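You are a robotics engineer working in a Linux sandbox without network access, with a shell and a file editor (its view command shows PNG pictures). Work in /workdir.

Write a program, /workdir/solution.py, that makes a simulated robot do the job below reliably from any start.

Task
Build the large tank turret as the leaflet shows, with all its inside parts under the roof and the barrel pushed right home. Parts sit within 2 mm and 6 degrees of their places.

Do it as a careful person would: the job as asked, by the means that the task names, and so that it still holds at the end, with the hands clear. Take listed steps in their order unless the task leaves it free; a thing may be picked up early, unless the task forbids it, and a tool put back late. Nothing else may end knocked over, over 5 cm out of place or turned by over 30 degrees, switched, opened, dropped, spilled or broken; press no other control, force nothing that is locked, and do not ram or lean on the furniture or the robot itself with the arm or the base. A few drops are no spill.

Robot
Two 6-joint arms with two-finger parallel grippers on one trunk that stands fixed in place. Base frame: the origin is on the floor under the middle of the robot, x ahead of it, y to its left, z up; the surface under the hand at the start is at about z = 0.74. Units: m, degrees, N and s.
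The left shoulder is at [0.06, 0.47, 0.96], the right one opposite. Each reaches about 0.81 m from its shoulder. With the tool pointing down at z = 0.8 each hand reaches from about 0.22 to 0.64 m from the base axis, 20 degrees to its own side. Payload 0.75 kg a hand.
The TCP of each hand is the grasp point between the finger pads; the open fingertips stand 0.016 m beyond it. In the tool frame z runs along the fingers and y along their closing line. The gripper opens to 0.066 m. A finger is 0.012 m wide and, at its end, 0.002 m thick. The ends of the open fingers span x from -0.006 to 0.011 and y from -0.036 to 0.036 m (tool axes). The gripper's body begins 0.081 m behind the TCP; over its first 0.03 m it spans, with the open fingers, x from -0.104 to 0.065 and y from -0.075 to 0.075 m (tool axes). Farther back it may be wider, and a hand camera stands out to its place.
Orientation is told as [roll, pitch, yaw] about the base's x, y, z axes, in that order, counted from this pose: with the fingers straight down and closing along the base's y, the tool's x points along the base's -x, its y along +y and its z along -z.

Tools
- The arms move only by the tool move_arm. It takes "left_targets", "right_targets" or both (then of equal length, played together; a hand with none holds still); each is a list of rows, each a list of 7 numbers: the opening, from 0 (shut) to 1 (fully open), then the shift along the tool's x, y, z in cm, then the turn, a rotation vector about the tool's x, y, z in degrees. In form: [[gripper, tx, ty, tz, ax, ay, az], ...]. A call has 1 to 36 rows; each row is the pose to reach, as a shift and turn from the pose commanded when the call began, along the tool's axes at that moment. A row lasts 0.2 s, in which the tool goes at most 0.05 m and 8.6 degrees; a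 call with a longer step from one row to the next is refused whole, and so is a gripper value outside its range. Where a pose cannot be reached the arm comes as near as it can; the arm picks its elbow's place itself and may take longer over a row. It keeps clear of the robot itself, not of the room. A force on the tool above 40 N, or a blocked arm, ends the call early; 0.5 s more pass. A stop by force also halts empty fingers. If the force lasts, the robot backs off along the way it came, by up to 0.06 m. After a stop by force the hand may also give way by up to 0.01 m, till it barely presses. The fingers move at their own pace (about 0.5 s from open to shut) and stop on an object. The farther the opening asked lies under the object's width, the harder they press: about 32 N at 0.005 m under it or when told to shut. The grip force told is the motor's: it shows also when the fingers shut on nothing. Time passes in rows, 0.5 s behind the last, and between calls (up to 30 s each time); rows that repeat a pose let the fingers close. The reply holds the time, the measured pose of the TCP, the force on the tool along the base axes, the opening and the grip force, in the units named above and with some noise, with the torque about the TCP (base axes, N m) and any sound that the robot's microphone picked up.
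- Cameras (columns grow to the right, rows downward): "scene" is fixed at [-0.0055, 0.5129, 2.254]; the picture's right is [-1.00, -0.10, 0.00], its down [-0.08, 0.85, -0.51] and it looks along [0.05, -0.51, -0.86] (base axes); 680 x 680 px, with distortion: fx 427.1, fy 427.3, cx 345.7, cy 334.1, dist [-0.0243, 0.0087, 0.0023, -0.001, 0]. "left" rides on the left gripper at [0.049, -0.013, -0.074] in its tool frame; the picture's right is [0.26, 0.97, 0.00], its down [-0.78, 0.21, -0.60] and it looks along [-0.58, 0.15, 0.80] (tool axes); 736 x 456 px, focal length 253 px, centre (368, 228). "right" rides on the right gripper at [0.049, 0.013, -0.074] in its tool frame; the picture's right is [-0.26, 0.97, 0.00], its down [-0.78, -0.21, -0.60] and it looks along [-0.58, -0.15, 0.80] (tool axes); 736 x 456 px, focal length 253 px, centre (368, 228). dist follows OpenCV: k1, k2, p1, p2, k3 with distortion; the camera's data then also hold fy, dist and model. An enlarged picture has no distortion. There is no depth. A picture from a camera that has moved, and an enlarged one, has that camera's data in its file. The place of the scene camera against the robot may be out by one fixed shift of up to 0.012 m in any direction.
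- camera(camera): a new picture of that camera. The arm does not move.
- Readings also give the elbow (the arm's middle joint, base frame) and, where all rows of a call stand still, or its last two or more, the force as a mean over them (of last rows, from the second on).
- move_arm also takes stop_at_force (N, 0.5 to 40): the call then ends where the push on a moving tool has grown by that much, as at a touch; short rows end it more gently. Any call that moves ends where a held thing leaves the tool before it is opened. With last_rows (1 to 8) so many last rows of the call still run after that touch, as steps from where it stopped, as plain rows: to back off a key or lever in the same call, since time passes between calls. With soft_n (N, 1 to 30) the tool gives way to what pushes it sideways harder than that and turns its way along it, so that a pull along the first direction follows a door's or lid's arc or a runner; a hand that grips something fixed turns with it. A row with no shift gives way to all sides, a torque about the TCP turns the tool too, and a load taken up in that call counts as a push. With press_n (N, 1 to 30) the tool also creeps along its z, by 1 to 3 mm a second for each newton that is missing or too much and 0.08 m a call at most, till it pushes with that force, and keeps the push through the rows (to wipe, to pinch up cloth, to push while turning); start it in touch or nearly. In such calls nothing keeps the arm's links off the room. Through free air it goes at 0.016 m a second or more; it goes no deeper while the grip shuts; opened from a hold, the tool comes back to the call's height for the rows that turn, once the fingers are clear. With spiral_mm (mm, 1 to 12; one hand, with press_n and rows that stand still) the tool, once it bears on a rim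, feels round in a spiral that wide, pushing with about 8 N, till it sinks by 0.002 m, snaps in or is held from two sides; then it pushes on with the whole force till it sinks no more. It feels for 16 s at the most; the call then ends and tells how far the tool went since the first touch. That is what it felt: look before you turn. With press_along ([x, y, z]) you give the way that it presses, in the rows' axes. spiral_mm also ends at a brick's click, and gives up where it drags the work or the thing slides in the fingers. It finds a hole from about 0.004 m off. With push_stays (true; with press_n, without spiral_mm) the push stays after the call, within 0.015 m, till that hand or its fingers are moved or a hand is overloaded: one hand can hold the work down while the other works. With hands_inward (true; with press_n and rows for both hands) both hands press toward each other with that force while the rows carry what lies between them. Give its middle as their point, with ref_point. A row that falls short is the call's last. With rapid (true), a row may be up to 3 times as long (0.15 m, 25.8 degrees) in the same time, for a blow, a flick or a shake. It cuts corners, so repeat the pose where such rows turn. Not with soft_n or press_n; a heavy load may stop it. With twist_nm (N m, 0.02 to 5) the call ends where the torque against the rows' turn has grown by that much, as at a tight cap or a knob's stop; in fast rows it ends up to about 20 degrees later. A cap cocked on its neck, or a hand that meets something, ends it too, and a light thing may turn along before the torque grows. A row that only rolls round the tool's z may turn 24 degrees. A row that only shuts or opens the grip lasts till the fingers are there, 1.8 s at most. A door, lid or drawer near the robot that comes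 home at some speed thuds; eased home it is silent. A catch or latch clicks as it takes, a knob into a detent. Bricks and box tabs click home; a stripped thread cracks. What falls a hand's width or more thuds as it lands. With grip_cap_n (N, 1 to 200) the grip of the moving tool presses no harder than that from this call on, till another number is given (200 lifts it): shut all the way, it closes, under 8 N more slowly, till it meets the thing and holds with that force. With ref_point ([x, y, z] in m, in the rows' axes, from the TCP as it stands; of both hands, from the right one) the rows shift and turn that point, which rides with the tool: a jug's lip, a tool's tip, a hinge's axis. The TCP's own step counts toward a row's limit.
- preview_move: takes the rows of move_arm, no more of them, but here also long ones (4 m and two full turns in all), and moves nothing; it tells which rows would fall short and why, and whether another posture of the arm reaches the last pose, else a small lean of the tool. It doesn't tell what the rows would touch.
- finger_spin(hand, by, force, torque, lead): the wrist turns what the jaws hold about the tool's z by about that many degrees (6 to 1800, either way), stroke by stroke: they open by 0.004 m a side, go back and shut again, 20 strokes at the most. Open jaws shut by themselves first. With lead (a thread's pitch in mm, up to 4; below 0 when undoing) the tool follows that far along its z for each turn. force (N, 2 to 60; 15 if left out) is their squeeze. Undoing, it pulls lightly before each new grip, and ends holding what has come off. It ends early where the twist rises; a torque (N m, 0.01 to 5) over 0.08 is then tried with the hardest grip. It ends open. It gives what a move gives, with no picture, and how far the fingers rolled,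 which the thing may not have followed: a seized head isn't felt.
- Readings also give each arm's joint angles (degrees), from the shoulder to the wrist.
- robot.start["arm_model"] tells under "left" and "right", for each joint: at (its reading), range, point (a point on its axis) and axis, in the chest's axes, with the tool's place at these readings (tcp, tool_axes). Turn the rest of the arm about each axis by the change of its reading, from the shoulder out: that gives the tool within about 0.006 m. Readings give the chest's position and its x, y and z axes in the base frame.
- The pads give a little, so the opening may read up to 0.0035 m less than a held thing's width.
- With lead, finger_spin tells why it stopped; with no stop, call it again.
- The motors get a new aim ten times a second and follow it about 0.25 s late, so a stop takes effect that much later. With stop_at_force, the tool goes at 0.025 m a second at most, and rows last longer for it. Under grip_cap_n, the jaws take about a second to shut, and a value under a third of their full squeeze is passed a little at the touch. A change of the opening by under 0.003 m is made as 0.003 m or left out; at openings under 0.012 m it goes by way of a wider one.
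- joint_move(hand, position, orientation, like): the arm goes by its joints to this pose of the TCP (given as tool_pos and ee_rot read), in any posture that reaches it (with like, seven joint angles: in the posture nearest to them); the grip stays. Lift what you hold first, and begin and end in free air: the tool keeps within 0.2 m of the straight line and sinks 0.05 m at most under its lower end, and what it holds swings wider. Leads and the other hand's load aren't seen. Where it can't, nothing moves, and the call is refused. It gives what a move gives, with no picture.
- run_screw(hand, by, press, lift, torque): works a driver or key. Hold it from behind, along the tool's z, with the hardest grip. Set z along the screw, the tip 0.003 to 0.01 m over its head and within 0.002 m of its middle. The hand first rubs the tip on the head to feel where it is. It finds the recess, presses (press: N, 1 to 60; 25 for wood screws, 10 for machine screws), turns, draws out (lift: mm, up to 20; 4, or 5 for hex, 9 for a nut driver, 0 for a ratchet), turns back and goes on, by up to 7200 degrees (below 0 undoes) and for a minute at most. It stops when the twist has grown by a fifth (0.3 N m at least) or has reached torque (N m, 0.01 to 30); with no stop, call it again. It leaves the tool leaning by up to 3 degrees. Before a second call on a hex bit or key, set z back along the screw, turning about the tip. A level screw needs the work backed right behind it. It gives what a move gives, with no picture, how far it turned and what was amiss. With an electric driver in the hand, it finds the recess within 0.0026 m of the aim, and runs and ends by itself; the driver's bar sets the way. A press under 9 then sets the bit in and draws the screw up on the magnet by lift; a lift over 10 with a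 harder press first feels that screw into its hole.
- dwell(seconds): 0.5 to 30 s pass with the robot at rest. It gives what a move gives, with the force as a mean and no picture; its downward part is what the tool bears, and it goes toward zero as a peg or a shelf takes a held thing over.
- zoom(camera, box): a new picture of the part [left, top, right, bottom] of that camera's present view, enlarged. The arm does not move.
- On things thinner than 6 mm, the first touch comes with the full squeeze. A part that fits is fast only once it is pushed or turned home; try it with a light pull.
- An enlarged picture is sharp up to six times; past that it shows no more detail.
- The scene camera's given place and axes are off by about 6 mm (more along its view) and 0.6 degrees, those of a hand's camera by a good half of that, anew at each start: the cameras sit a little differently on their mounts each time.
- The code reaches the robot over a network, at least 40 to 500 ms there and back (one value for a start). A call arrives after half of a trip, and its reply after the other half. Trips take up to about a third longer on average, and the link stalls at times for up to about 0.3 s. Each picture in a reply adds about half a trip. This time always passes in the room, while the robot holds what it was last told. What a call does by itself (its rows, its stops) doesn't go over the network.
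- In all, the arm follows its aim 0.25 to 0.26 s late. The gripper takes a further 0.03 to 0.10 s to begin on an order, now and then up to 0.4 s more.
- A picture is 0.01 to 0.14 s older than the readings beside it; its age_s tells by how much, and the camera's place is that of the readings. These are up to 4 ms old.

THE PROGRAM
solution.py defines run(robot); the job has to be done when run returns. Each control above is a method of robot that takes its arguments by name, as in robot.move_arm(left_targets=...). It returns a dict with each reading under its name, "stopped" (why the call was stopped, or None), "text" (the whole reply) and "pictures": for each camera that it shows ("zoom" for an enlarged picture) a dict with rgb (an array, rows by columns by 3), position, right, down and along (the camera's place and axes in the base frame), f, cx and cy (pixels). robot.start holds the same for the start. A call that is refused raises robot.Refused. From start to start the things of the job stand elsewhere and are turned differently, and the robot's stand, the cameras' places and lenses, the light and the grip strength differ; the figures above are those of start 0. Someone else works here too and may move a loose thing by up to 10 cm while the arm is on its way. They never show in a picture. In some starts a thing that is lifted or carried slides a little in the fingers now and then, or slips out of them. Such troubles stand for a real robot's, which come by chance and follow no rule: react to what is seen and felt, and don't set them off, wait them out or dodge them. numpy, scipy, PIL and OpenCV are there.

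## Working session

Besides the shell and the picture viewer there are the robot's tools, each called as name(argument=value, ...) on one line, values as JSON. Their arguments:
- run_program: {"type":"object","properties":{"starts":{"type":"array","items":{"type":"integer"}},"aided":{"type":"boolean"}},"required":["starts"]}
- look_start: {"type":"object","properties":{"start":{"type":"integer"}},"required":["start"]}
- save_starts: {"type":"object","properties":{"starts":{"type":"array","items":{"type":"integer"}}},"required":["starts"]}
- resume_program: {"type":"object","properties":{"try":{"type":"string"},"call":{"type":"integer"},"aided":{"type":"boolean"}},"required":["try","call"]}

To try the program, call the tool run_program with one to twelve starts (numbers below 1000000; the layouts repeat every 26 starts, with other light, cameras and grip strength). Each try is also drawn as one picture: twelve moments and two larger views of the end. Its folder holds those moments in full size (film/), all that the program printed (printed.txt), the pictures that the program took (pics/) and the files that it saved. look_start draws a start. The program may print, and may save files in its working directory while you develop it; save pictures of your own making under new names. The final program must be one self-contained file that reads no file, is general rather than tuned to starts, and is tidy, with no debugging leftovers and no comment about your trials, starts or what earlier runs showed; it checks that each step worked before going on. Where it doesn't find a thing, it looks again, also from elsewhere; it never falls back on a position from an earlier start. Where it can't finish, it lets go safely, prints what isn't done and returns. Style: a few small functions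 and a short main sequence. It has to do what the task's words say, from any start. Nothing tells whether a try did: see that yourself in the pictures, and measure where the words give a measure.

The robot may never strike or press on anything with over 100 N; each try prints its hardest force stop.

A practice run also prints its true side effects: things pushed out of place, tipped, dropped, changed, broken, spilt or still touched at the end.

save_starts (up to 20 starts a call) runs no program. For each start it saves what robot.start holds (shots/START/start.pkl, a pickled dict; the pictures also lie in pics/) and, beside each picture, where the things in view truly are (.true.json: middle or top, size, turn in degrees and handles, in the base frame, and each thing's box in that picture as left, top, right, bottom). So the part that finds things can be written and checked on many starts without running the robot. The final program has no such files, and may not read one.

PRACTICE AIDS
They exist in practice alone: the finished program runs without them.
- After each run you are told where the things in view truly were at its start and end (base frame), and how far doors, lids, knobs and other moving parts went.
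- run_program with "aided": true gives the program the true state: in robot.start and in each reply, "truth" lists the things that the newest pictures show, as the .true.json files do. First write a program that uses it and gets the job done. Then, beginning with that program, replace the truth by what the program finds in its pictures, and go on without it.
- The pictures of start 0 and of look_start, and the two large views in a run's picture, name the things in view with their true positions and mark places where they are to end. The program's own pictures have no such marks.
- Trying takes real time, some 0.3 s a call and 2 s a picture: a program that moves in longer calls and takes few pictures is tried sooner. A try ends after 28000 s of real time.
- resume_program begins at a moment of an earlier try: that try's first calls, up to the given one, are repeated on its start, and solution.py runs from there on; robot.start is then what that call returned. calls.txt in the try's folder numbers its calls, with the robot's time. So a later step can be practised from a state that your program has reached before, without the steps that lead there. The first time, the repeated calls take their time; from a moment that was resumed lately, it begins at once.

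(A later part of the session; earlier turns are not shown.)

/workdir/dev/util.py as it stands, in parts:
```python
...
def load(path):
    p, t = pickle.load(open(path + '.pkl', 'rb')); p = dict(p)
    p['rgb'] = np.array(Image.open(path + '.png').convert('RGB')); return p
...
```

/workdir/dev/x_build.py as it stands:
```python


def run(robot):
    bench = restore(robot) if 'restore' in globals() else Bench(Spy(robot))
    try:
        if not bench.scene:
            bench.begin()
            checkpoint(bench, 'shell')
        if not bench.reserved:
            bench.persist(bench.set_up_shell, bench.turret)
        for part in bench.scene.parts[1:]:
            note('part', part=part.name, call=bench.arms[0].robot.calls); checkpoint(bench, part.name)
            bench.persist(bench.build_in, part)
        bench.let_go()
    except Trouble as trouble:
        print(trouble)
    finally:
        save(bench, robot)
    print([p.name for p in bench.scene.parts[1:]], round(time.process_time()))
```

```bash
cd /workdir && dev/mk.sh src/*.py dev/logger.py dev/x_build.py && cat dev/report.py dev/env.py dev/view.py dev/resume.py dev/t_plan.py dev/t_search.py
```

```text
1347 solution.py
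"prints the notes of a run"
from env import *
def d(k,a='was',b='T',mesh=None):
    A,B=k[a],k[b]; m=mesh.middle if mesh else np.zeros(3)
    return f"d{(apply(B,m)-apply(A,m)).round(1)} r{rotation_vector(B@inv(A)).round(1)} s{k['score']:.2f}"
K={p.name:p for p in kit()}
def report(f,only=None):
    L=pickle.load(open(f+'/log.pkl','rb')); i=-1; line=''; on=only is None
    for what,k in L['log']:
        if what=='picture': i+=1; continue
        if what in('truth','state','follow','sent'): continue
        if what=='part' and only: on=k['part'] in only
        if not on: continue
        if what=='push': line+=f" {k['lag']:.1f}({norm(k['off'][:2]):.1f})"; continue
        if what=='wiggle': line+=f" w{k['lag']:.1f}"; continue
        if what=='nudge': line+=f" n{k['miss']:.1f}"; continue
        if line: print('    ',line); line=''
        if what in('pick','sight','check'): print(f"  {what} #{i} {k['part']}",d(k,mesh=K[k['part']].mesh),k.get('opening',''))
        elif what=='watch': print(f"  watch #{i}",d(k))
        elif what=='gripped': print(f"  gripped {k['opening']:.1f}/{k['width']} miss",k['miss'][:3,3].round(1),rotation_vector(k['miss']).round(1))
        elif what=='search':
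            if k['score']<.3: print('  search',i,k['part'],k['best'],round(k['score'],2))
        else: print('  ' if what!='part' else '',what,{a:(b.round(1) if hasattr(b,'round') else b) for a,b in k.items()})
if __name__=='__main__': report(sys.argv[1],sys.argv[2:] or None)
import sys,os,pickle,glob,time,json; sys.path.insert(0,'/workdir/dev')
for f in sorted(glob.glob('/workdir/src/*.py')): exec(compile(open(f).read(),f,'exec'))
from PIL import Image
from layouts import SHORT
np.set_printoptions(suppress=True,precision=2,linewidth=200)
class R_: pass
def load_survey(f):
    L=pickle.load(open(f,'rb')); r=R_(); r.start=L['start']; arms=[Arm(r,s) for s in ('left','right')]; pics=[]; T={}
    for s,reply,v in L['views']:
        a=arms[s=='right']; a.read(reply); pics.append(Picture(a,v['pictures'][s]))
        t=v['truth']
        for x in t['things'] if isinstance(t,dict) else t: T[SHORT.get(x['name'],x['name']),tuple(x['centre'])]=x
    return arms,pics,[(k[0],x) for k,x in T.items()]
def plan_view(p,B,xr=(260,-220),yr=(500,-500),res=1,z=0):
    P=np.stack([*np.meshgrid(np.arange(xr[0],xr[1],-res),np.arange(yr[0],yr[1],-res),indexing='ij')],-1); P=apply(B,np.dstack([P,0*P[...,0]+z]))
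    uv=p.project(P); return sample(p.rgb,uv), sample(p.clear,uv)*unit(p.camera[:3,3]-P)[...,2]
def overlay(p,items,scale=1,crop=None,gamma=.7):
    im=cv2.resize((255*(p.rgb/255)**gamma).astype('u1'),None,fx=scale,fy=scale,interpolation=cv2.INTER_AREA if scale<1 else cv2.INTER_CUBIC)
    for mesh,T,*o in items:
        P=p.contour(mesh,T,500,*o)[0]
        for u,v in (p.project(P)*scale).astype(int): im[v,u]=(255,0,255)
    return im
def tile(ims,cols,out='/workdir/pics/sheet.png'):
    ims=list(ims)
    while len(ims)%cols: ims.append(0*ims[0])
    Image.fromarray(np.vstack([np.hstack(ims[k:k+cols]) for k in range(0,len(ims),cols)])).save(out)
def calibrated(f):
    arms,pics,T=load_survey(f); B,cal=pickle.load(open('/workdir/dev/cal.pkl','rb'))[f]
    for a,c in zip(arms,cal): a.offsets,a.mount,a.balance=c
    for p in pics: p.locate()
    return arms,pics,T,B
NAME={'small':'small hatch','wide':'wide hatch'}
def truth_pose(part,x):
    "pose from the truth, for upright parts"
    R=turn(Z,x['yaw'])@(part.rests[0] if part.name=='barrel' or (part.name=='mantlet' and x['tilt']>8) else np.eye(4))
    return shift(*np.array(x['centre'])*1000)@R@shift(*-part.mesh.middle)
def load_log(f):
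    "arms, pictures, notes, truths of a logged run"
    L=pickle.load(open(f if f.endswith('.pkl') else f+'/log.pkl','rb')); r=R_(); r.start=L['start']; arms=[Arm(r,s) for s in ('left','right')]
    B=None
    if L.get('cal'):
        B=L['cal'][0]
        for a,c in zip(arms,L['cal'][1]): a.offsets,a.mount,a.balance,a.told_mount=c
    pics=[]; notes=[]; truth=None
    for what,k in L['log']:
        if what=='picture':
            a=arms[k['side']=='right']; a.read(k['reply']); d=dict(k['data']); d['rgb']=cv2.imdecode(d['rgb'],1); p=Picture(a,d); p.truth=truth; p.call=k['call']; pics.append(p)
            if 'mount' in k and len(pics)>14: a.offsets,a.mount=k['offsets'],k['mount']; p.locate()
        elif what=='truth': truth=[(NAME.get(SHORT.get(x['name']),SHORT.get(x['name'],x['name'])),x) for x in (k['things'] if isinstance(k,dict) else k)]
        else: notes.append((what,k,len(pics)-1))
    return arms,pics,notes,B
def all_truth(pics):
    T={}
    for p in pics:
        for n,x in p.truth or []:
            if 'centre' in x: T[n,tuple(x['centre'])]=x
    return [(k[0],x) for k,x in T.items()]
NOTES=[]
def note(what,**k): NOTES.append((what,k))
def truth_scene(n):
    "scene from the saved truth of a layout (tilts guessed)"
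    from layouts import things
    r=R_(); r.start=pickle.load(open(f'/workdir/shots/{n}/start.pkl','rb')); arms=[Arm(r,s) for s in ('left','right')]
    T={}
    for cam in ('scene','left','right'):
        for x in json.load(open(f'/workdir/shots/{n}/pics/000_{cam}.true.json'))['things']:
            if 'centre' in x: k=SHORT.get(x['name'],x['name']); T[NAME.get(k,k),tuple(x['centre'])]=x
    T=[(k[0],x) for k,x in T.items()]
    b=[x for k,x in T if k=='board'][0]; parts=kit(); S=Scene(shift(1000*b['centre'][0],1000*b['centre'][1],748)@turn(Z,b['yaw']+90),parts)
    for k,x in T:
        for p in parts:
            if p.name==k and p.pose is None:
                rest=p.rests[0 if k=='barrel' else 2 if x['tilt']>120 else 1 if x['tilt']>60 else 0]
                p.pose=S.lying(p,1000*np.array(x['centre']),turn(Z,x['yaw'])@rest); break
    return arms,S
"view.py run size index... : crops round the noted part, with the noted fits"
from env import *
K={p.name:p for p in kit()}
f=sys.argv[1]; half=float(sys.argv[2]); arms,pics,notes,B=load_log(f); ims=[]
def crop(p,items,centre,half,px=480):
    c=p.project(centre); r=half*p.scale(centre); s=px/(2*r); M=np.array([[s,0,px/2-s*(c[0]-.5)-.5],[0,s,px/2-s*(c[1]-.5)-.5]])
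    im=cv2.warpAffine((255*(p.rgb/255)**.65).astype('u1'),M,(px,px),flags=cv2.INTER_CUBIC)
    for j,(mesh,T) in enumerate(items):
        P=p.contour(mesh,T,900 if mesh.radius>60 else 300,[o for k,o in enumerate(items) if k!=j])[0]
        for u,v in ((p.project(P)-c)*s+px/2):
            if 0<=u<px and 0<=v<px: cv2.circle(im,(int(u),int(v)),1,[(255,0,255),(255,255,0)][j%2],-1)
    return im
for i in map(int,sys.argv[3:]):
    items=[]; turret=SHELL; c=None
    for what,k,j in notes:
        if what=='check' and j<i: turret=turret.joined(K[k['part']].mesh,inv(last)@k['was'])
        if what=='watch': last=k['T']
        if j!=i: continue
        if what=='watch': items.append((turret,k['T']))
        if what in('pick','sight','check','search'):
            m=K[k.get('best',k['part'])].mesh; items.insert(0,(m,k['T'])); c=apply(k['T'],m.middle*(0 if m is BARREL and what!='pick' else 1))
    if c is None: c=apply(pics[i].tool,np.array([0,0,30.]))
    ims.append(crop(pics[i],items,c,half)); cv2.putText(ims[-1],str(i),(5,20),0,.7,(255,0,0),2)
tile(ims,min(3,len(ims)))
"resume.py run name xfile : builds a solution that restores the state saved before part `name` (seat2 for the second seat)"
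import sys,pickle,base64,glob,os
run,name,x=sys.argv[1:4]
L=pickle.load(open(f'/workdir/runs/{run}/log.pkl','rb'))
S=[k for w,k in L['log'] if w=='state' and k['name']==name.rstrip('2')][-1 if name.endswith('2') else 0]
code=f'''

import base64
STATE = pickle.loads(base64.b64decode({base64.b64encode(pickle.dumps(S))!r}))
FIRST = pickle.loads(base64.b64decode({base64.b64encode(pickle.dumps({s:{k:v for k,v in d.items() if k!='rgb'} for s,d in L['start']['pictures'].items()}))!r}))


def restore(robot):
    robot.start = dict(robot.start, pictures={{s: dict(d, rgb=np.zeros((456, 736, 3), 'u1')) for s, d in FIRST.items()}})
    spy = Spy(robot); spy.calls = STATE['call']; bench = Bench(spy)
    for a, v in zip(bench.arms, STATE['arms']):
        vars(a).update(v)
    bench.scene = Scene(STATE['board'], bench.parts); bench.busy = bench.arms[STATE['busy']]
    if STATE['site'] is not None: bench.reserved = [(SITE, STATE['site'])]
    for p, T, loose in zip(bench.parts, STATE['poses'], STATE['loose']):
        p.pose = T
        if not loose:
            rel = inv(bench.turret.pose) @ T
            bench.turret.mesh = bench.turret.mesh.joined(p.mesh, min(p.places, key=lambda P: gap(P, rel))); bench.scene.parts.remove(p)
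    return bench
'''
open('/tmp/restore.py','w').write(code)
os.system(f'/workdir/dev/mk.sh src/*.py dev/logger.py /tmp/restore.py dev/{x}.py'); print('call',S['call'])
from env import *
def lean(T): return np.degrees(np.arccos(min(1,-T[2,2])))
def do(S,arms,p,goals,fitters,res):
    out=''
    for _ in range(5):
        try: arm,k,T,done=plan(S,arms,p,goals,fitters,res)
        except Trouble: return out+' FAIL!!!'
        out+=f" {arm.side[0].upper()}{lean(p.pose@p.grips[k]):.0f}>{lean(T@p.grips[k]):.0f}/w{p.widths[k]:.0f}" + (f"({NOTES[-1][1]['total']:.0f})" if NOTES[-1][1]['total']>7 and not out else '')
        p.pose=T
        if done: return out
    return out+' LOOP'
for n in map(int,sys.argv[1:]):
    t0=time.time(); arms,S=truth_scene(n); site=choose_site(S,arms); res=[(SITE,site)]
    print(n,'board',S.board[:2,3].round(),'site',site[:2,3].round(),round(np.degrees(np.arctan2(site[1,0],site[0,0]))),'cost',round(NOTES[-1][1]['cost'],1),end=' | ')
    for p in in_the_way(S,arms,site): print('clear',p.name+do(S,arms,p,None,arms,res),end='; ')
    shell=S.parts[0]; print('shell'+do(S,arms,shell,site[None],arms,()),end='; '); shell.pose=site
    for p in S.parts[1:]:
        if p.pose is None: p.pose=site@p.places[0]; print(p.name,'?',end='; ')
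        else: print(p.name[:5]+do(S,arms,p,site@p.places,arms[1:] if p.name=='barrel' else arms[:1],res),end='; ')
        shell.mesh=shell.mesh.joined(p.mesh,p.places[0]); S.parts.remove(p)
    print(round(time.time()-t0),'s')
from env import *
K={p.name:p for p in kit()}
for f in sys.argv[1:]:
    arms,pics,notes,B=load_log(f); T=all_truth(pics[:14]); ims=[]
    off=B[:3,3]-1000*np.array([x for n,x in T if n=='board'][0]['centre']); off[2]=0
    print(f,off)
    for what,k,i in notes:
        if what!='search': continue
        part=K[k['best']]; c=apply(k['T'],part.mesh.middle)-off
        n,x=min([(n,x) for n,x in T if n in K],key=lambda t:norm(1000*np.array(t[1]['centre'])[:2]-c[:2]))
        tilt=np.degrees(np.arccos(k['T'][2,2])); yaw=np.degrees(np.arctan2(k['T'][1,0],k['T'][0,0]))
        print(f"  {k['part']:12s}->{k['best']:12s} {k['score']:.2f} true {n:12s} d {c-1000*np.array(x['centre'])} tilt {tilt:.0f}/{x['tilt']} yaw {yaw:.0f}/{x['yaw']}")
        ims.append(cv2.resize(overlay(pics[i],[(part.mesh,k['T'])]),(490,304),interpolation=cv2.INTER_AREA))
    tile(ims,4)
```

run_program(starts=[21,2,5,13], aided=true)

```text
start 21: the program ran to its end; ended at 1097 s after 441 calls; force stops 0; side effects: none; picture: runs/028_start21/film.png
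truly, at the start (base frame, m): model breech middle [0.313, 0.28, 0.766], turned 45.0 degrees; model radio middle [0.349, 0.339, 0.761], turned 5.0 degrees; stowage rack middle [0.366, -0.008, 0.763], turned -95.0 degrees; round turret seat middle [0.398, 0.379, 0.761], turned -126.0 degrees; round turret seat middle [0.291, -0.076, 0.761], turned -84.0 degrees; turret roof middle [0.526, 0.346, 0.76], turned -72.0 degrees; turret cupola middle [0.475, -0.232, 0.759], turned -98.0 degrees; wide cupola hatch middle [0.448, -0.373, 0.758], turned -178.0 degrees; small roof hatch middle [0.276, -0.233, 0.754], turned 143.0 degrees; turret mantlet middle [0.473, -0.114, 0.763], turned 3.0 degrees; model barrel middle [0.323, -0.163, 0.764], turned -90.0 degrees; large turret shell middle [0.49, 0.049, 0.773], turned -90.0 degrees; turret project board middle [0.435, 0.0, 0.752], turned -90.0 degrees
truly, at the end (base frame, m): round turret seat middle [0.358, 0.218, 0.765], turned -133.0 degrees; round turret seat middle [0.414, 0.198, 0.765], turned -54.0 degrees; turret roof middle [0.381, 0.195, 0.804], turned -110.0 degrees; turret cupola middle [0.475, -0.232, 0.759], turned -98.0 degrees; wide cupola hatch middle [0.448, -0.373, 0.758], turned -178.0 degrees; small roof hatch middle [0.276, -0.233, 0.754], turned 143.0 degrees; model barrel middle [0.323, -0.163, 0.764], turned -90.0 degrees; large turret shell middle [0.379, 0.191, 0.773], turned -110.0 degrees; turret project board middle [0.435, 0.0, 0.752], turned -90.0 degrees
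small hatch: the fingers did not close on the small hatch
small hatch: the fingers did not close on the small hatch
small hatch: the fingers did not close on the small hatch
small hatch: the fingers did not close on the small hatch
small hatch: the fingers did not close on the small hatch
small hatch: the fingers did not close on the small hatch
gave up on the small hatch
['small hatch', 'cupola', 'wide hatch', 'barrel'] 75

start 2: the program ran to its end; ended at 613 s after 258 calls; force stops 0; side effects: none; picture: runs/028_start2/film.png
truly, at the start (base frame, m): model breech middle [0.314, 0.316, 0.762], turned 142.0 degrees; model radio middle [0.436, 0.376, 0.761], turned -91.0 degrees; stowage rack middle [0.499, 0.256, 0.763], turned 156.0 degrees; round turret seat middle [0.386, 0.044, 0.761], turned -127.0 degrees; round turret seat middle [0.504, -0.14, 0.761], turned 89.0 degrees; turret roof middle [0.562, 0.389, 0.76], turned 17.0 degrees; turret cupola middle [0.53, -0.233, 0.759], turned 73.0 degrees; wide cupola hatch middle [0.46, -0.294, 0.758], turned 165.0 degrees; small roof hatch middle [0.382, -0.357, 0.755], turned 101.0 degrees; turret mantlet middle [0.556, -0.142, 0.763], turned -130.0 degrees; model barrel middle [0.339, -0.164, 0.754], turned 107.0 degrees; turret project board middle [0.485, 0.05, 0.752], turned -90.0 degrees; large turret shell middle [0.54, 0.099, 0.773], turned -90.0 degrees
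truly, at the end (base frame, m): model breech middle [0.37, 0.158, 0.77], turned -110.0 degrees; model radio middle [0.409, 0.16, 0.765], turned 70.0 degrees; stowage rack middle [0.404, 0.249, 0.767], turned 70.0 degrees; round turret seat middle [0.419, 0.201, 0.765], turned -86.0 degrees; round turret seat middle [0.363, 0.223, 0.765], turned -122.0 degrees; turret roof middle [0.562, 0.389, 0.76], turned 17.0 degrees; turret cupola middle [0.53, -0.233, 0.759], turned 73.0 degrees; wide cupola hatch middle [0.46, -0.294, 0.758], turned 165.0 degrees; small roof hatch middle [0.382, -0.357, 0.754], turned 101.0 degrees; turret mantlet middle [0.556, -0.142, 0.763], turned -130.0 degrees; model barrel middle [0.339, -0.164, 0.754], turned 107.0 degrees; large turret shell middle [0.384, 0.194, 0.773], turned -110.0 degrees; duster middle [0.581, -0.612, 0.756], its own corners [[0.523, -0.676, 0.741], [0.483, -0.604, 0.743], [0.667, -0.594, 0.741], [0.647, -0.681, 0.741]], 27% lying open
mantlet: there is no way to take the mantlet
mantlet: there is no way to take the mantlet
mantlet: there is no way to take the mantlet
mantlet: there is no way to take the mantlet
mantlet: there is no way to take the mantlet
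mantlet: there is no way to take the mantlet
gave up on the mantlet
['mantlet', 'roof', 'small hatch', 'cupola', 'wide hatch', 'barrel'] 66

start 5: the program ran to its end; ended at 2318 s after 1016 calls; force stops 0; side effects: cast roof is still touched; picture: runs/028_start5/film.png
truly, at the start (base frame, m): model breech middle [0.352, 0.376, 0.766], turned -109.0 degrees; model radio middle [0.445, 0.271, 0.761], turned 24.0 degrees; stowage rack middle [0.304, 0.187, 0.753], turned 8.0 degrees; round turret seat middle [0.427, 0.499, 0.756], turned 106.0 degrees; round turret seat middle [0.387, 0.098, 0.761], turned 105.0 degrees; turret roof middle [0.554, 0.422, 0.76], turned -118.0 degrees; turret cupola middle [0.51, -0.317, 0.759], turned 172.0 degrees; wide cupola hatch middle [0.527, -0.213, 0.758], turned -158.0 degrees; small roof hatch middle [0.325, -0.229, 0.754], turned 31.0 degrees; turret mantlet middle [0.556, -0.052, 0.763], turned 121.0 degrees; model barrel middle [0.403, -0.143, 0.754], turned -171.0 degrees; large turret shell middle [0.54, 0.099, 0.773], turned -90.0 degrees; turret project board middle [0.485, 0.05, 0.752], turned -90.0 degrees
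truly, at the end (base frame, m): model breech middle [0.397, 0.19, 0.77], turned -113.0 degrees; model radio middle [0.436, 0.191, 0.765], turned 67.0 degrees; stowage rack middle [0.435, 0.281, 0.767], turned -113.0 degrees; round turret seat middle [0.447, 0.232, 0.765], turned -144.0 degrees; turret roof middle [0.413, 0.214, 0.81], turned -110.0 degrees; turret cupola middle [0.51, -0.317, 0.759], turned 172.0 degrees; small roof hatch middle [0.321, -0.229, 0.753], turned 33.0 degrees; turret mantlet middle [0.371, 0.112, 0.772], turned -127.0 degrees; model barrel middle [0.403, -0.143, 0.754], turned -171.0 degrees; large turret shell middle [0.412, 0.226, 0.773], turned -113.0 degrees; turret project board middle [0.485, 0.05, 0.752], turned -90.0 degrees; turret leaflet middle [0.819, 0.063, 0.873], turned -80.0 degrees; duster middle [0.581, -0.612, 0.756], its own corners [[0.523, -0.676, 0.741], [0.483, -0.604, 0.743], [0.667, -0.594, 0.741], [0.647, -0.681, 0.741]], 27% lying open
roof: the roof does not go in
roof: the roof does not go in
roof: the roof does not go in
roof: the left arm was stopped: stopped in row 7 (left hand): the held thing left the tool; the commanded pose is now the measured one
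roof: the roof does not go in
roof: the roof does not go in
gave up on the roof
['roof', 'small hatch', 'cupola', 'wide hatch', 'barrel'] 98

start 13: the program ran to its end; ended at 2604 s after 1145 calls; force stops 0; side effects: cast roof is still touched; picture: runs/028_start13/film.png
truly, at the start (base frame, m): model breech middle [0.293, 0.345, 0.766], turned 118.0 degrees; model radio middle [0.408, 0.318, 0.761], turned 87.0 degrees; stowage rack middle [0.369, -0.05, 0.763], turned 29.0 degrees; round turret seat middle [0.327, 0.156, 0.761], turned -25.0 degrees; round turret seat middle [0.294, 0.041, 0.761], turned -113.0 degrees; turret roof middle [0.465, 0.211, 0.76], turned -4.0 degrees; turret cupola middle [0.4, -0.427, 0.759], turned 91.0 degrees; wide cupola hatch middle [0.456, -0.274, 0.758], turned 169.0 degrees; small roof hatch middle [0.523, -0.194, 0.757], turned 159.0 degrees; turret mantlet middle [0.279, -0.187, 0.759], turned 16.0 degrees; model barrel middle [0.323, -0.213, 0.764], turned -90.0 degrees; large turret shell middle [0.49, -0.001, 0.773], turned -90.0 degrees; turret project board middle [0.435, -0.05, 0.752], turned -90.0 degrees; turret leaflet middle [0.698, -0.03, 0.873], turned -90.0 degrees
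truly, at the end (base frame, m): model breech middle [0.357, 0.089, 0.77], turned -78.0 degrees; model radio middle [0.388, 0.112, 0.765], turned -77.0 degrees; stowage rack middle [0.335, 0.185, 0.767], turned 102.0 degrees; turret roof middle [0.354, 0.119, 0.809], turned -79.0 degrees; turret cupola middle [0.4, -0.427, 0.759], turned 91.0 degrees; wide cupola hatch middle [0.456, -0.274, 0.758], turned 169.0 degrees; small roof hatch middle [0.523, -0.194, 0.757], turned 159.0 degrees; turret mantlet middle [0.38, 0.011, 0.763], turned -76.0 degrees; model barrel middle [0.323, -0.214, 0.764], turned -90.0 degrees; large turret shell middle [0.348, 0.127, 0.773], turned -78.0 degrees; turret project board middle [0.435, -0.05, 0.752], turned -90.0 degrees; turret leaflet middle [0.698, -0.03, 0.873], turned -90.0 degrees
shell: the left arm was stopped: stopped in row 8 (left hand): the held thing left the tool; the commanded pose is now the measured one
radio: the radio does not go in
radio: the radio does not go in
roof: the roof does not go in
roof: the roof does not go in
roof: the roof does not go in
roof: the roof does not go in
roof: the roof does not go in
roof: the roof does not go in
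gave up on the roof
['roof', 'small hatch', 'cupola', 'wide hatch', 'barrel'] 114
```

```bash
cd /workdir/dev && python3 report.py ../runs/028_start21 'small hatch' roof | cut -c1-220 | head -60
```

```text
 part {'part': 'roof', 'call': 282}
   plan {'part': 'roof', 'total': np.float64(1.0)}
  pick #54 roof d[ 0.   0.1 -0.3] r[-0.3 -0.5  0.1] s0.44 
      n1.0 n0.4
  gripped 24.7/24.5 miss [ 0.6 -0.  -0.7] [-0.1  0.2 -0.2]
  watch #55 d[-0.   0.  -0.2] r[ 0.   0.1 -0. ] s0.00
  sight #55 roof d[ 0.9 -1.   0. ] r[-0.4 -0.2 -0. ] s0.54 24.7
      n1.3 n1.1 n0.7
  watch #56 d[-0.   0.  -0.2] r[ 0.   0.1 -0. ] s0.00
  sight #56 roof d[ 0.1 -0.3  0. ] r[-0.2  0.  -0.1] s0.56 24.6
      n1.2 n0.5 4.5(0.8) 0.4(0.6) 0.2(1.0)
   insert {'part': 'roof', 'short': np.float64(0.2)}
  watch #57 d[-0.   0.  -0.2] r[ 0.   0.1 -0. ] s0.00
  check #57 roof d[-0.4  1.   0.3] r[-0.3 -0.4  0.5] s0.52 
 part {'part': 'small hatch', 'call': 307}
   plan {'part': 'small hatch', 'total': np.float64(7.4)}
  pick #58 small hatch d[ 1.4  2.8 -0.6] r[ 2.1  1.3 -0.9] s0.55 
      n24.6 n21.4 n20.1 n17.4 n23.3 n22.8 n23.8 n24.9
  gripped 0.0/5.0 miss [ 41.6   6.3 -69.8] [-5.  -0.9 19.3]
   trouble {'text': 'the fingers did not close on the small hatch'}
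   plan {'part': 'small hatch', 'total': np.float64(7.6)}
  pick #59 small hatch d[-0.  -0.1 -0.2] r[0.4 0.5 0.4] s0.57 
      n11.1 n11.4 n8.2 n10.4 n15.0 n17.1 n17.2 n18.3
  gripped 0.0/5.0 miss [  7.  -15.3 -53.4] [-1.5 -3.6  2.9]
   trouble {'text': 'the fingers did not close on the small hatch'}
   plan {'part': 'small hatch', 'total': np.float64(7.7)}
  pick #60 small hatch d[ 0.7 -1.5 -1.2] r[-2.1 -3.3 -0.9] s0.63 
      n11.8 n11.9 n13.8 n14.4 n25.6 n40.3 n48.0 n53.7
  gripped 0.0/18.6 miss [  54.9    4.5 -110.1] [-20.5  16.1 -13.9]
   trouble {'text': 'the fingers did not close on the small hatch'}
   plan {'part': 'small hatch', 'total': np.float64(7.8)}
  pick #61 small hatch d[-1.6 -0.7 -0.6] r[-0.9  3.1  0.9] s0.58 
      n12.6 n12.4 n12.5 n14.7 n23.0 n24.1 n23.1 n23.3
  gripped 0.0/18.6 miss [-24.5  27.9 -71.4] [-9.4 -0.8 -1.8]
   trouble {'text': 'the fingers did not close on the small hatch'}
   plan {'part': 'small hatch', 'total': np.float64(7.9)}
  pick #62 small hatch d[-0.   0.4  0.4] r[ 1.2  0.6 -1.4] s0.56 
      n13.5 n16.6 n19.7 n23.8 n36.8 n36.0 n36.2 n36.3
  gripped 0.0/18.6 miss [-53.4  32.6 -63. ] [ -6.4 -14.8  16.9]
   trouble {'text': 'the fingers did not close on the small hatch'}
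   plan {'part': 'small hatch', 'total': np.float64(7.9)}
  pick #63 small hatch d[1.8 0.2 0.2] r[ 0.1 -2.6  1. ] s0.61 
      n10.4 n12.0 n15.6 n20.0 n31.0 n48.6 n68.4 n84.4
  gripped 0.0/18.6 miss [  88.4  -34.7 -160.1] [-4.8 46.7  4.9]
   trouble {'text': 'the fingers did not close on the small hatch'}
```

```bash
cd /workdir/dev && python3 report.py ../runs/028_start5 mantlet roof | cut -c1-220 | head -70
```

```text
 part {'part': 'mantlet', 'call': 392}
   plan {'part': 'mantlet', 'total': np.float64(15.2)}
  pick #57 mantlet d[1.4 0.2 0.6] r[-0.3 -0.2 -0.3] s0.58 
      n1.6 n1.5 n1.2 n2.1 n1.6 n0.5 n1.7 n0.7
  gripped 3.8/5 miss [-1.  -0.2 -0.5] [-0.3 -0.1  0.3]
  sight #58 mantlet d[ 1.2  0.8 -0.1] r[ 2.1 -4.3  0.5] s0.60 3.8
      n2.4 n1.1 n1.4 n0.7 2.6(1.0) 2.4(1.9) 2.2(2.5)
   plan {'part': 'mantlet', 'total': np.float64(2.4)}
  pick #59 mantlet d[-3.2 -3.4 -2.4] r[-0.6  0.2  0.9] s0.83 
      n3.9 n2.7 n3.1 n2.6 n2.6 n2.8 n4.2 n2.3 n3.1 n2.6 n3.0
  gripped 20.9/22 miss [-3.8 -1.2 -1.1] [ 0.  -1.4 -0. ]
  watch #60 d[ 1.   0.1 -0.4] r[-0.1 -0.  -0.3] s0.47
  sight #60 mantlet d[-0.6  5.1  1.6] r[ 2.3  3.1 -8.6] s0.29 20.9
      n9.7 n3.0 n3.0 n2.6 n3.2
  watch #61 d[ 0.2 -0.1  0.5] r[ 0.1 -0.  -0.2] s0.48
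  sight #61 mantlet d[0.2 1.8 1.6] r[4.1 0.9 1. ] s0.28 20.6
      n5.7 n3.5 n2.5 n2.8 n2.0 n1.9 n2.0 n2.2 n2.0 n2.5 n2.2 n2.7 33.4(0.3) w31.7 30.1(1.5) w28.6 26.3(1.3) w24.0 18.6(3.8) 13.0(3.8) 11.4(3.7) w11.2 11.2(2.8) w11.1 11.0(2.1) w10.9
   insert {'part': 'mantlet', 'short': np.float64(10.9)}
  watch #62 d[ 3.7 -3.1 -0.4] r[ 0.2  0.1 -1.8] s0.05
  sight #62 mantlet d[ 0.5 -1.6 -6.9] r[-4.1 -2.5  9.5] s0.30 20.400000000000002
      n7.0 n1.3 n3.0 n1.8 n3.8 33.6(2.7) w31.8 28.9(3.3) 27.3(2.4) w25.8 23.2(2.4) 19.4(3.3) 15.9(3.0) 12.8(1.9) 10.2(2.8) 6.9(2.7) 6.0(3.0) w6.0 6.0(2.4) w5.6 5.5(2.6) w5.6
   insert {'part': 'mantlet', 'short': np.float64(5.6)}
  watch #63 d[ 1.1 -0.8 -0.2] r[ 0.1  0.  -2. ] s0.04
  sight #63 mantlet d[ 0.1 -1.4 -3.8] r[1.6 1.  9.4] s0.46 20.400000000000002
      n6.1 n1.7 n3.4 n2.0 n3.0 32.3(1.2) w32.0 30.4(0.8) w28.6 25.2(3.3) 22.1(2.8) 19.1(2.3) 16.9(2.2) w16.6 13.3(2.3) 9.8(1.4) 6.6(1.0) 3.4(2.3) 1.3(2.2) w1.1 1.3(2.6) w1.1 1.2(2.9) w0.8
   insert {'part': 'mantlet', 'short': np.float64(0.8)}
  watch #64 d[ 4.3  0.3 -0.4] r[ 0.1  0.  -3.9] s0.07
  check #64 mantlet d[-0.1  1.7 -0.6] r[-0.7  0.2 -3. ] s0.38 
 part {'part': 'roof', 'call': 526}
   plan {'part': 'roof', 'total': np.float64(1.0)}
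  pick #65 roof d[ 0.5 -0.3  0.2] r[ 0.6 -0.3  0.2] s0.49 
      n2.9 n3.2 n1.8 n2.4 n1.2 n3.5 n2.3 n1.3 n1.3 n1.4 n1.5 n0.9
  gripped 24.7/24.5 miss [ 0.  -1.  -0.8] [-0.2  0.1 -0.1]
  watch #66 d[-0.   0.1 -0.2] r[ 0.2  0.  -0. ] s0.00
  sight #66 roof d[-0.2  0.4 -0.2] r[-0.1  0.2  0.5] s0.47 24.7
      n1.0
  watch #67 d[-0.   0.1 -0.2] r[ 0.2  0.  -0. ] s0.00
  sight #67 roof d[-0.   0.1 -0. ] r[-0.1 -0.   0.2] s0.47 24.7
      n2.4 n2.7 n3.3 n2.4 n2.4 n1.7 n1.7 n1.7 n1.5 n1.8 n2.1 n2.8 6.8(1.2) w6.6 6.5(1.4) w6.5 6.6(1.2) w6.6
   insert {'part': 'roof', 'short': np.float64(6.6)}
  watch #68 d[-0.   0.1 -0.2] r[ 0.2  0.  -0. ] s0.00
  sight #68 roof d[ 0.1 -0.3  0.1] r[-0.2 -0.   0.3] s0.47 24.5
      n2.9 n3.1 n2.3 n2.2 n1.9 n1.9 n2.0 n2.1 n2.0 n2.5 n2.7 n2.2 6.8(1.4) w6.7 6.5(0.2) w6.5 6.4(0.2) w6.6
   insert {'part': 'roof', 'short': np.float64(6.6)}
  watch #69 d[-0.   0.1 -0.2] r[ 0.2  0.  -0. ] s0.00
  sight #69 roof d[ 0.  -0.2  0. ] r[-0.3 -0.   0.2] s0.48 24.2
      n2.1 n3.0 n2.5 n2.0 n1.9 n2.1 n2.4 n2.3 n2.2 n2.0 n2.0 n1.9 6.7(2.3) w6.6 6.5(1.6) w6.7 6.4(1.0) w6.5
   insert {'part': 'roof', 'short': np.float64(6.5)}
  watch #70 d[-0.   0.1 -0.2] r[ 0.2  0.  -0. ] s0.00
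  sight #70 roof d[ 0.  -0.1  0. ] r[-0.2 -0.   0.1] s0.47 24.2
      n2.0 n3.2 n2.5 n2.5 n2.7 n2.7 n2.3 n2.3 n3.2 6.6(1.6) w6.5 6.4(0.9) w6.6
   insert {'part': 'roof', 'short': np.float64(6.6)}
  watch #71 d[-0.   0.1 -0.2] r[ 0.2  0.  -0. ] s0.00
  sight #71 roof d[-0. -0.  0.] r[-0.2  0.   0. ] s0.48 24.2
      n1.6 n3.0 n1.1 n1.6 n1.8 n1.9 n1.9 n2.0 n2.3 n1.8 n2.3 n2.3 6.6(1.5) w6.7 6.4(0.7) w6.7 6.4(0.3) w6.7
   insert {'part': 'roof', 'short': np.float64(6.7)}
   trouble {'text': 'the roof does not go in'}
      n1.8 n0.5 0.9(1.3) 0.8(1.1) 0.6(1.0)
   plan {'part': 'roof', 'total': np.float64(1.0)}
  pick #72 roof d[ 0.9 -1.4 -0.8] r[-0.1  0.3 -0.1] s0.48 
      n0.6 n2.5 n1.0
  gripped 24.5/24.5 miss [ 0.3  0.7 -0.9] [0.  0.  0.2]
  watch #73 d[-0.   0.1 -0.2] r[ 0.2  0.  -0. ] s0.00
  sight #73 roof d[-0.3  0.4 -0. ] r[-0.2  0.2  0.6] s0.46 24.5
      n1.5 n0.8
  watch #74 d[-0.   0.1 -0.2] r[ 0.2  0.  -0. ] s0.00
  sight #74 roof d[-0.   0.1  0. ] r[-0.  -0.   0.2] s0.48 24.5
      n1.8 n1.0 n0.8 n0.9 n0.5 6.2(1.9) w6.3 6.1(2.8) w6.1 5.9(2.6) w6.3
   insert {'part': 'roof', 'short': np.float64(6.3)}
  watch #75 d[-0.   0.1 -0.2] r[ 0.2  0.  -0. ] s0.00
```

```bash
cd /workdir/dev && cat > t_follow.py <<'E'
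from env import *
f=sys.argv[1]; lo,hi=map(int,sys.argv[2:4])
L=pickle.load(open(f+'/log.pkl','rb')); i=-1
for what,k in L['log']:
    if what=='picture': i+=1
    if not lo<=i<=hi: continue
    if what=='follow': print(i,k['side'][0],'n',k['n'],'step',(k['aim']-k['before']).round(2),'miss',(k['after']-k['aim']).round(2),'play',k['play'].round(1),'sag',k['sag'].round(2))
    if what=='said': print(k)
    if what=='picture': print('pic',i,k['reply'][k['side']+'_joint angles'])
E
python3 t_follow.py ../runs/028_start21 57 58 | cut -c1-250| head -30; python3 t_follow.py ../runs/028_start5 67 67 | cut -c1-250
```

```text
pic 57 [40.9, 21.5, 0.0, 99.7, -0.6, 59.3, 120.2]
57 l n 16 step [ 16.55 -45.21  31.45  -0.36  13.44  95.24] miss [-0.07 -0.02 -0.19  0.    0.23 -0.19] play [1.1 1.  0.8 0.6 1.  0.7] sag [ 0.02 -1.18 -0.45  0.03 -0.04  0.02]
57 r n 17 step [ 48.35  36.07   9.08 -64.09 -31.74 -42.9 ] miss [-1.41 -1.13 -0.02  1.35  0.28  1.44] play [1.3 0.9 1.2 0.7 0.8 0.8] sag [-0.02 -1.09 -0.43 -0.03 -0.07 -0.06]
57 r n 2 step [ 1.41  1.44  0.04 -1.69 -0.42 -0.99] miss [-1.34 -1.29 -0.01  1.58  0.48  0.92] play [1.5 1.  1.2 1.  0.9 1. ] sag [ 0.08 -0.69 -0.42 -0.13 -0.11 -0.16]
pic 58 [71.0, 10.7, 0.0, 140.9, -62.1, 40.3, -17.2]
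58 r n 9 step [  0.08   9.09  -1.91 -10.73  -5.63   8.09] miss [-0.34 -7.5   1.54 10.11  4.54 -5.85] play [1.6 1.1 1.2 1.3 1.1 1.2] sag [ 0.18 -0.55 -0.42 -0.23 -0.19 -0.25]
58 r n 38 step [  0.     6.67   0.   -11.05  -7.03   6.45] miss [-0.26 -7.08  0.74 10.41  4.11 -5.74] play [1.6 1.2 1.4 1.6 1.4 1.5] sag [ 0.19 -0.55 -0.72 -0.33 -0.34 -0.15]
58 r n 33 step [ 0.69  8.02 -1.92 -9.49 -2.28  5.34] miss [-0.53 -7.15  0.92  9.55  3.79 -5.34] play [1.6 1.2 1.4 1.6 1.6 1.6] sag [ 0.19 -0.55 -0.72 -0.43 -0.49 -0.05]
58 r n 36 step [  0.     6.3    0.   -10.43  -5.41   5.6 ] miss [-0.05 -6.76  0.22 10.03  3.54 -5.73] play [1.6 1.3 1.5 1.6 1.6 1.6] sag [ 0.24 -0.55 -0.99 -0.53 -0.6   0.05]
58 r n 10 step [  0.31  10.76  -2.54 -12.2   -1.97   8.88] miss [-0.35 -9.47  1.05 12.54  3.65 -7.18] play [1.6 1.4 1.5 1.6 1.6 1.6] sag [ 0.24 -0.55 -0.99 -0.6  -0.6   0.15]
58 r n 41 step [  0.     8.87   0.   -11.92  -5.72   6.38] miss [-0.04 -9.45  0.38 13.41  3.74 -7.55] play [1.6 1.4 1.5 1.6 1.6 1.6] sag [ 0.24 -0.55 -0.99 -0.6  -0.6   0.15]
58 r n 51 step [  0.     9.33   0.   -14.9   -4.42   8.79] miss [-0.04 -9.69  0.33 15.14  4.17 -8.06] play [1.6 1.5 1.5 1.6 1.6 1.6] sag [ 0.24 -0.55 -0.99 -0.6  -0.6   0.25]
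58 r n 55 step [  0.     9.59   0.   -15.98  -4.62   8.81] miss [ 0.05 -9.78  0.28 16.28  4.63 -8.17] play [1.6 1.6 1.5 1.6 1.6 1.6] sag [ 0.24 -0.55 -0.99 -0.6  -0.6   0.35]
58 l n 1 step [ 0.07  0.02  0.19 -0.   -0.23  0.19] miss [ 0.07 -0.22  0.02  0.05  0.12 -0.08] play [1.1 1.  0.9 0.6 0.9 0.8] sag [ 0.03 -1.17 -0.4   0.03 -0.07  0.04]
58 r n 16 step [-45.97 -19.86  -7.47  39.95  20.33  40.73] miss [ -5.21 -10.27  -0.39   1.65   8.67   4.98] play [1.6 1.6 1.5 1.6 1.6 1.6] sag [ 0.24 -0.55 -0.99 -0.6  -0.6   0.45]
58 r n 14 step [ 41.63  30.79  10.93 -56.22 -42.66 -54.41] miss [ 0.48  0.69 -0.45 -0.37 -0.64  0.01] play [1.4 1.5 1.5 1.3 1.2 1.4] sag [ 0.34 -0.55 -0.88 -0.6  -0.6   0.35]
58 r n 1 step [-0.48 -0.15  0.51 -0.5   0.32  1.  ] miss [ 0.47 -0.15 -0.16 -1.16 -0.53  1.09] play [1.2 1.5 1.5 1.2 1.  1.4] sag [ 0.29 -0.83 -0.74 -0.56 -0.5   0.35]
pic 67 [37.9, 28.1, 0.0, 98.1, -2.5, 54.8, -60.3]
67 l n 3 step [ 0.    0.    0.   -0.44 -0.52  0.28] miss [-0.02 -0.02 -0.06 -0.12  0.8   0.03] play [1.4 1.1 1.2 1.6 1.6 1.4] sag [-0.14 -1.09  0.05 -0.09 -0.6   0.1 ]
67 l n 4 step [ 0.    0.12  0.    0.16 -0.76  0.  ] miss [-0.   -0.1   0.05  0.17  0.84  0.01] play [1.4 1.1 1.2 1.5 1.6 1.4] sag [-0.14 -1.09  0.05 -0.08 -0.6   0.09]
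67 l n 4 step [ 0.    0.    0.   -0.16 -0.85  0.  ] miss [-0.03 -0.06  0.02  0.07  0.62 -0.17] play [1.4 1.1 1.2 1.5 1.6 1.4] sag [-0.14 -1.05  0.05 -0.1  -0.6   0.09]
67 l n 4 step [ 0.    0.12  0.    0.   -0.71  0.  ] miss [ 0.04  0.01 -0.06 -0.06  0.73  0.07] play [1.4 1.1 1.2 1.5 1.6 1.4] sag [-0.14 -1.05  0.05 -0.1  -0.6   0.09]
67 l n 4 step [ 0.    0.    0.    0.   -0.62  0.  ] miss [-0.02 -0.05  0.03  0.01  0.41 -0.03] play [1.4 1.1 1.2 1.5 1.6 1.4] sag [-0.14 -1.05  0.05 -0.1  -0.6   0.09]
67 l n 3 step [ 0.    0.    0.    0.   -0.44  0.  ] miss [ 0.   -0.01 -0.   -0.    0.46  0.  ] play [1.4 1.1 1.2 1.5 1.6 1.4] sag [-0.14 -1.05  0.05 -0.1  -0.6   0.09]
67 l n 3 step [ 0.    0.    0.    0.   -0.44  0.  ] miss [ 0.   -0.01 -0.   -0.    0.46  0.  ] play [1.4 1.1 1.2 1.5 1.6 1.4] sag [-0.14 -1.05  0.05 -0.1  -0.6   0.09]
67 l n 3 step [ 0.    0.    0.    0.   -0.44  0.  ] miss [ 0.05 -0.02 -0.02 -0.11  0.43  0.11] play [1.4 1.1 1.2 1.5 1.6 1.4] sag [-0.14 -1.05  0.05 -0.1  -0.6   0.09]
67 l n 3 step [ 0.    0.    0.    0.   -0.38  0.  ] miss [-0.01  0.02 -0.06  0.04  0.55 -0.14] play [1.4 1.1 1.2 1.5 1.6 1.4] sag [-0.14 -1.05  0.05 -0.1  -0.6   0.09]
67 l n 3 step [ 0.    0.12  0.    0.   -0.55  0.  ] miss [ 0.   -0.12  0.09  0.    0.46  0.  ] play [1.4 1.1 1.2 1.5 1.6 1.4] sag [-0.14 -1.05  0.05 -0.1  -0.6   0.09]
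67 l n 3 step [ 0.    0.    0.    0.   -0.54  0.  ] miss [-0.03  0.02 -0.03 -0.02  0.77 -0.02] play [1.4 1.1 1.2 1.5 1.6 1.4] sag [-0.14 -1.    0.05 -0.1  -0.6   0.09]
67 l n 4 step [ 0.    0.    0.    0.   -0.74  0.  ] miss [ 0.02 -0.05  0.06 -0.04  0.59  0.05] play [1.4 1.1 1.2 1.5 1.6 1.4] sag [-0.14 -1.    0.05 -0.1  -0.6   0.09]
67 l n 3 step [-0.2   0.41  0.21  0.56 -1.34 -0.4 ] miss [ 0.07 -0.15 -0.23  0.13  0.75 -0.23] play [1.4 1.1 1.2 1.5 1.6 1.4] sag [-0.14 -1.    0.05 -0.1  -0.6   0.09]
67 l n 2 step [-0.22  0.37  0.28 -0.13 -1.02  0.29] miss [ 0.25 -0.43 -0.14 -0.17  0.56 -0.09] play [1.4 1.1 1.2 1.5 1.6 1.4] sag [-0.14 -1.    0.05 -0.1  -0.6   0.09]
67 l n 2 step [-0.13  0.43  0.17 -0.14 -0.96  0.08] miss [ 0.11 -0.41 -0.21  0.09  0.84 -0.08] play [1.4 1.1 1.2 1.5 1.6 1.4] sag [-0.14 -1.    0.05 -0.1  -0.6   0.09]
67 l n 1 step [-0.19 -0.33  0.01 -0.03  0.01  0.16] miss [ 0.14 -0.16  0.21  0.    0.48 -0.09] play [1.4 1.1 1.2 1.5 1.6 1.4] sag [-0.14 -1.    0.05 -0.1  -0.6   0.09]
```

```bash
cd /workdir/dev && python3 report.py ../runs/028_start13 | cut -c1-200 | head -120
```

```text
   site {'cost': np.float64(25.8)}
   plan {'part': 'rack', 'total': np.float64(1.1)}
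  pick #26 rack d[ 0.2 -0.3 -0.6] r[ 0.3  0.7 -0.1] s0.38 
      n1.7 n0.6 n0.8
  gripped 24.2/25.5 miss [ 0.2 -0.3 -0.5] [-0.1  0.2 -0.1]
  sight #27 rack d[-1.  -0.6 -3.4] r[-0.  -0.3  0.1] s0.33 24.2
      n0.9 1.4(0.7) -0.7(0.9)
   plan {'part': 'seat', 'total': np.float64(1.0)}
  pick #28 seat d[-0.2 -0.3  0.2] r[-0.  -0.1  2.5] s0.61 
      n1.3 n0.8 n0.2
  gripped 20.5/22 miss [-0.3 -0.1 -0.2] [-0.   0.1  0.2]
  sight #29 seat d[0.2 0.7 0.2] r[-0.  0.  0.] s0.51 20.5
      n1.3 n0.5 0.9(0.8) -1.3(0.5)
   plan {'part': 'seat', 'total': np.float64(1.1)}
  pick #30 seat d[ 0.7 -1.1  0.1] r[-0.   0.1 -0.1] s0.55 
      n0.5 n1.7 n0.6
  gripped 20.5/22 miss [-0.4  0.6 -0.9] [-0.  -0.2  0. ]
  sight #31 seat d[-2.8 -1.4 -0.9] r[-1.1  0.8  0.5] s0.45 20.5
      n1.4 n0.4 -0.1(0.7)
   plan {'part': 'shell', 'total': np.float64(1.8)}
  pick #32 shell d[ 0.6 -0.6  0.4] r[-0.4  0.8  0.2] s0.49 
      n1.6 n1.1 n1.0 n1.6 n1.6 n1.3 n0.9
  gripped 6.4/6 miss [ 1.1  1.2 -0.3] [-0.4  0.4 -0.1]
   said {'call': 144, 'text': ['stopped in row 8 (left hand): the held thing left the tool; the commanded pose is now the measured one'], 'stopped': 'stopped in row 8 (left hand): the held thing left 
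   trouble {'text': 'the left arm was stopped: stopped in row 8 (left hand): the held thing left the tool; the commanded pose is now the measured one'}
   site {'cost': np.float64(16.8)}
   plan {'part': 'shell', 'total': np.float64(1.8)}
  pick #48 shell d[0.9 0.3 0.6] r[-0.5  0.8 -0.1] s0.47 
      n2.7 n1.3 n1.1 n1.7 n2.3 n0.5
  gripped 6.4/6 miss [0.4 0.3 0.1] [0.3 0.2 0.1]
  sight #49 shell d[-3.4  1.5 -5.4] r[-1.7 -2.   0.1] s0.33 6.2
      n1.2 n1.0 1.3(1.2) -0.5(1.0)
 part {'part': 'rack', 'call': 214}
   plan {'part': 'rack', 'total': np.float64(7.1)}
  pick #50 rack d[0.3 0.2 0.5] r[-0.   0.2 -0. ] s0.43 
      n2.3 n1.2 n0.6 n1.4 n1.0
  gripped 24.2/25.5 miss [-1.8  0.7 -2. ] [ 0.2 -0.1 -0.1]
  sight #51 rack d[-0.1 -1.   0.2] r[ 0.  -0.   0.1] s0.35 24.2
      n0.7 0.1(0.7)
   plan {'part': 'rack', 'total': np.float64(2.3)}
  pick #52 rack d[0.8 0.3 0.5] r[-0.2  0.8 -0.3] s0.39 
      n2.6 n0.3 n1.1 n0.7
  gripped 23.9/25.5 miss [-0.4  0.3 -1.2] [-0.  -0.3  0. ]
  watch #53 d[ 0.9 -0.5  0.6] r[ 0.2  0.2 -0.7] s0.50
  sight #53 rack d[0.7 0.2 1.1] r[0.7 1.1 1.1] s0.34 23.900000000000002
      n2.3 n0.9
  watch #54 d[-0.  -0.4 -0.1] r[-0.3  0.1  0.1] s0.49
  sight #54 rack d[-0.1  0.1 -0. ] r[ 0.   0.  -0.1] s0.24 23.900000000000002
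      n2.1 n0.8 n0.5 4.6(1.0) 1.0(0.7) 0.0(0.7)
   insert {'part': 'rack', 'short': np.float64(0.0)}
  watch #55 d[-0.1  0.3  0.1] r[ 0.2 -0.1 -0.4] s0.50
  check #55 rack d[ 1.  -0.4  0. ] r[-2.6 -2.1 -2.1] s0.29 
 part {'part': 'radio', 'call': 260}
   plan {'part': 'radio', 'total': np.float64(1.5)}
  pick #56 radio d[-0.6 -0.4  0.1] r[ 0.1  0.1 -0. ] s0.69 
      n2.2 n1.4 n0.6 n1.8 n0.8
  gripped 28.8/30 miss [-0.5  0.  -1.4] [ 0.2 -0.1  0.1]
  watch #57 d[0.8 0.7 0.1] r[ 0.3  0.3 -0.4] s0.49
  sight #57 radio d[-0.4 -0.1  0. ] r[-0.  0. -0.] s0.57 28.8
      n2.2 n0.8
  watch #58 d[ 0.5 -0.1 -0.6] r[-0.1 -0.4  0.1] s0.49
  sight #58 radio d[-0. -0. -0.] r[-0.  0.  0.] s0.60 28.8
      n2.7 n1.9 n0.8 n0.8 n0.3 7.5(1.4) w7.4 7.4(1.6) w7.4 7.3(2.1) w7.4
   insert {'part': 'radio', 'short': np.float64(7.4)}
  watch #59 d[-0.2 -0.2 -0.1] r[ 0.1  0.1 -0.1] s0.49
  sight #59 radio d[0. 0. 0.] r[ 0. -0.  0.] s0.66 28.8
      n0.9 n0.8 n0.3 7.9(2.3) w7.5 7.5(2.4) w7.4 7.6(2.6) w7.5
   insert {'part': 'radio', 'short': np.float64(7.5)}
  watch #60 d[ 0.4 -0.3  0.3] r[-0.1  0.  -0. ] s0.48
  sight #60 radio d[-0. -0. -0.] r[-0.  0. -0.] s0.63 28.8
      n0.5 7.6(1.3) w7.5 7.3(2.3) w7.5 7.2(2.3) w7.2
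   insert {'part': 'radio', 'short': np.float64(7.2)}
  watch #61 d[ 0.5 -0.3 -0.2] r[-0.1 -0.1  0.1] s0.48
  sight #61 radio d[-0.1 -0.  -0. ] r[-0.   0.1  0. ] s0.68 28.8
      n2.1 n1.3 n1.0 n1.1 n1.5 n2.0 n0.9 n0.3 7.1(1.4) w7.6 7.5(2.5) w7.4 7.2(2.7) w7.3
   insert {'part': 'radio', 'short': np.float64(7.3)}
  watch #62 d[ 0.8 -1.2  0. ] r[0.1 0.1 0. ] s0.48
  sight #62 radio d[-0. -0. -0.] r[-0.   0.1  0. ] s0.68 28.8
      n0.9 n2.0 n0.6 7.5(1.1) w7.3 7.5(1.8) w7.5 7.6(1.7) w7.3
   insert {'part': 'radio', 'short': np.float64(7.3)}
   trouble {'text': 'the radio does not go in'}
      n0.7 0.1(1.4)
   plan {'part': 'radio', 'total': np.float64(1.5)}
  pick #63 radio d[-0.1  0.3 -0. ] r[-0.2 -0.   0.3] s0.72 
      n0.6 n0.2
  gripped 28.8/30 miss [ 0.3  0.2 -0.1] [ 0.  -0.1  0.1]
  watch #64 d[ 0.7 -0.2  0.4] r[0.  0.2 0. ] s0.50
  sight #64 radio d[ 0.2  0.1 -0. ] r[-0.   0.1 -0. ] s0.64 28.8
      n2.7 n1.3 n0.9
  watch #65 d[ 0.4 -0.4 -0.6] r[-0.1 -0.2 -0. ] s0.49
  sight #65 radio d[ 0.1 -0.   0. ] r[ 0. -0.  0.] s0.66 28.8
      n1.7 n1.2 n0.7 n0.7 n0.6 7.2(1.6) w7.2 7.2(2.9) w7.2 7.2(3.1) w7.2
   insert {'part': 'radio', 'short': np.float64(7.2)}
  watch #66 d[ 0.8 -0.7  0.1] r[ 0.  -0.  -0.2] s0.49
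  sight #66 radio d[0. 0. 0.] r[ 0.  -0.1  0. ] s0.66 28.8
      n1.7 n0.9 n0.3 7.2(2.3) w7.2 7.0(2.6) w7.1 7.0(2.6) w7.1
   insert {'part': 'radio', 'short': np.float64(7.1)}
  watch #67 d[ 0.6 -0.7 -0.3] r[-0.  -0.   0.1] s0.50
  sight #67 radio d[-0.1  0.   0. ] r[-0.  0.  0.] s0.66 28.8
      n1.1 n0.8 n1.3 n1.4 n1.1 n0.6 7.5(2.0) w7.3 7.4(2.6) w7.3
   insert {'part': 'radio', 'short': np.float64(7.3)}
  watch #68 d[ 1.4 -1.3  0.4] r[-0.1 -0.2  0. ] s0.48
  sight #68 radio d[0. 0. 0.] r[ 0.  -0.1  0. ] s0.63 28.8
      n1.4 n1.1 n1.4 n1.4 n0.6 6.9(1.0) 6.8(3.0) w6.7 6.7(2.4) w6.5
   insert {'part': 'radio', 'short': np.float64(6.5)}
  watch #69 d[ 0.7 -0.8 -0. ] r[ 0.1  0.2 -0.1] s0.48
  sight #69 radio d[-0.  0.  0.] r[ 0. -0.  0.] s0.67 28.8
      n0.4 7.1(1.0) w6.8 6.7(2.4) w6.8 6.8(2.7) w6.8
   insert {'part': 'radio', 'short': np.float64(6.8)}
   trouble {'text': 'the radio does not go in'}
      n0.7 -0.2(0.9)
   plan {'part': 'radio', 'total': np.float64(1.5)}
  pick #70 radio d[-0.2 -0.1  0.1] r[-0.  -0.1  0.2] s0.73 
      n0.9 n2.6 n0.6
  gripped 29.0/30 miss [ 1.1  0.1 -0.1] [-0.3  0.7  0.2]
  watch #71 d[ 0.4 -0.2  0.1] r[-0.1  0.2  0.3] s0.49
  sight #71 radio d[ 0.4  0.1 -0. ] r[-0.   0.1  0. ] s0.63 29.0
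      n0.5
  watch #72 d[ 0.  -0.   0.2] r[ 0.4 -0.2  0.1] s0.47
  sight #72 radio d[0.1 0.  0. ] r[ 0. -0.  0.] s0.65 29.0
```

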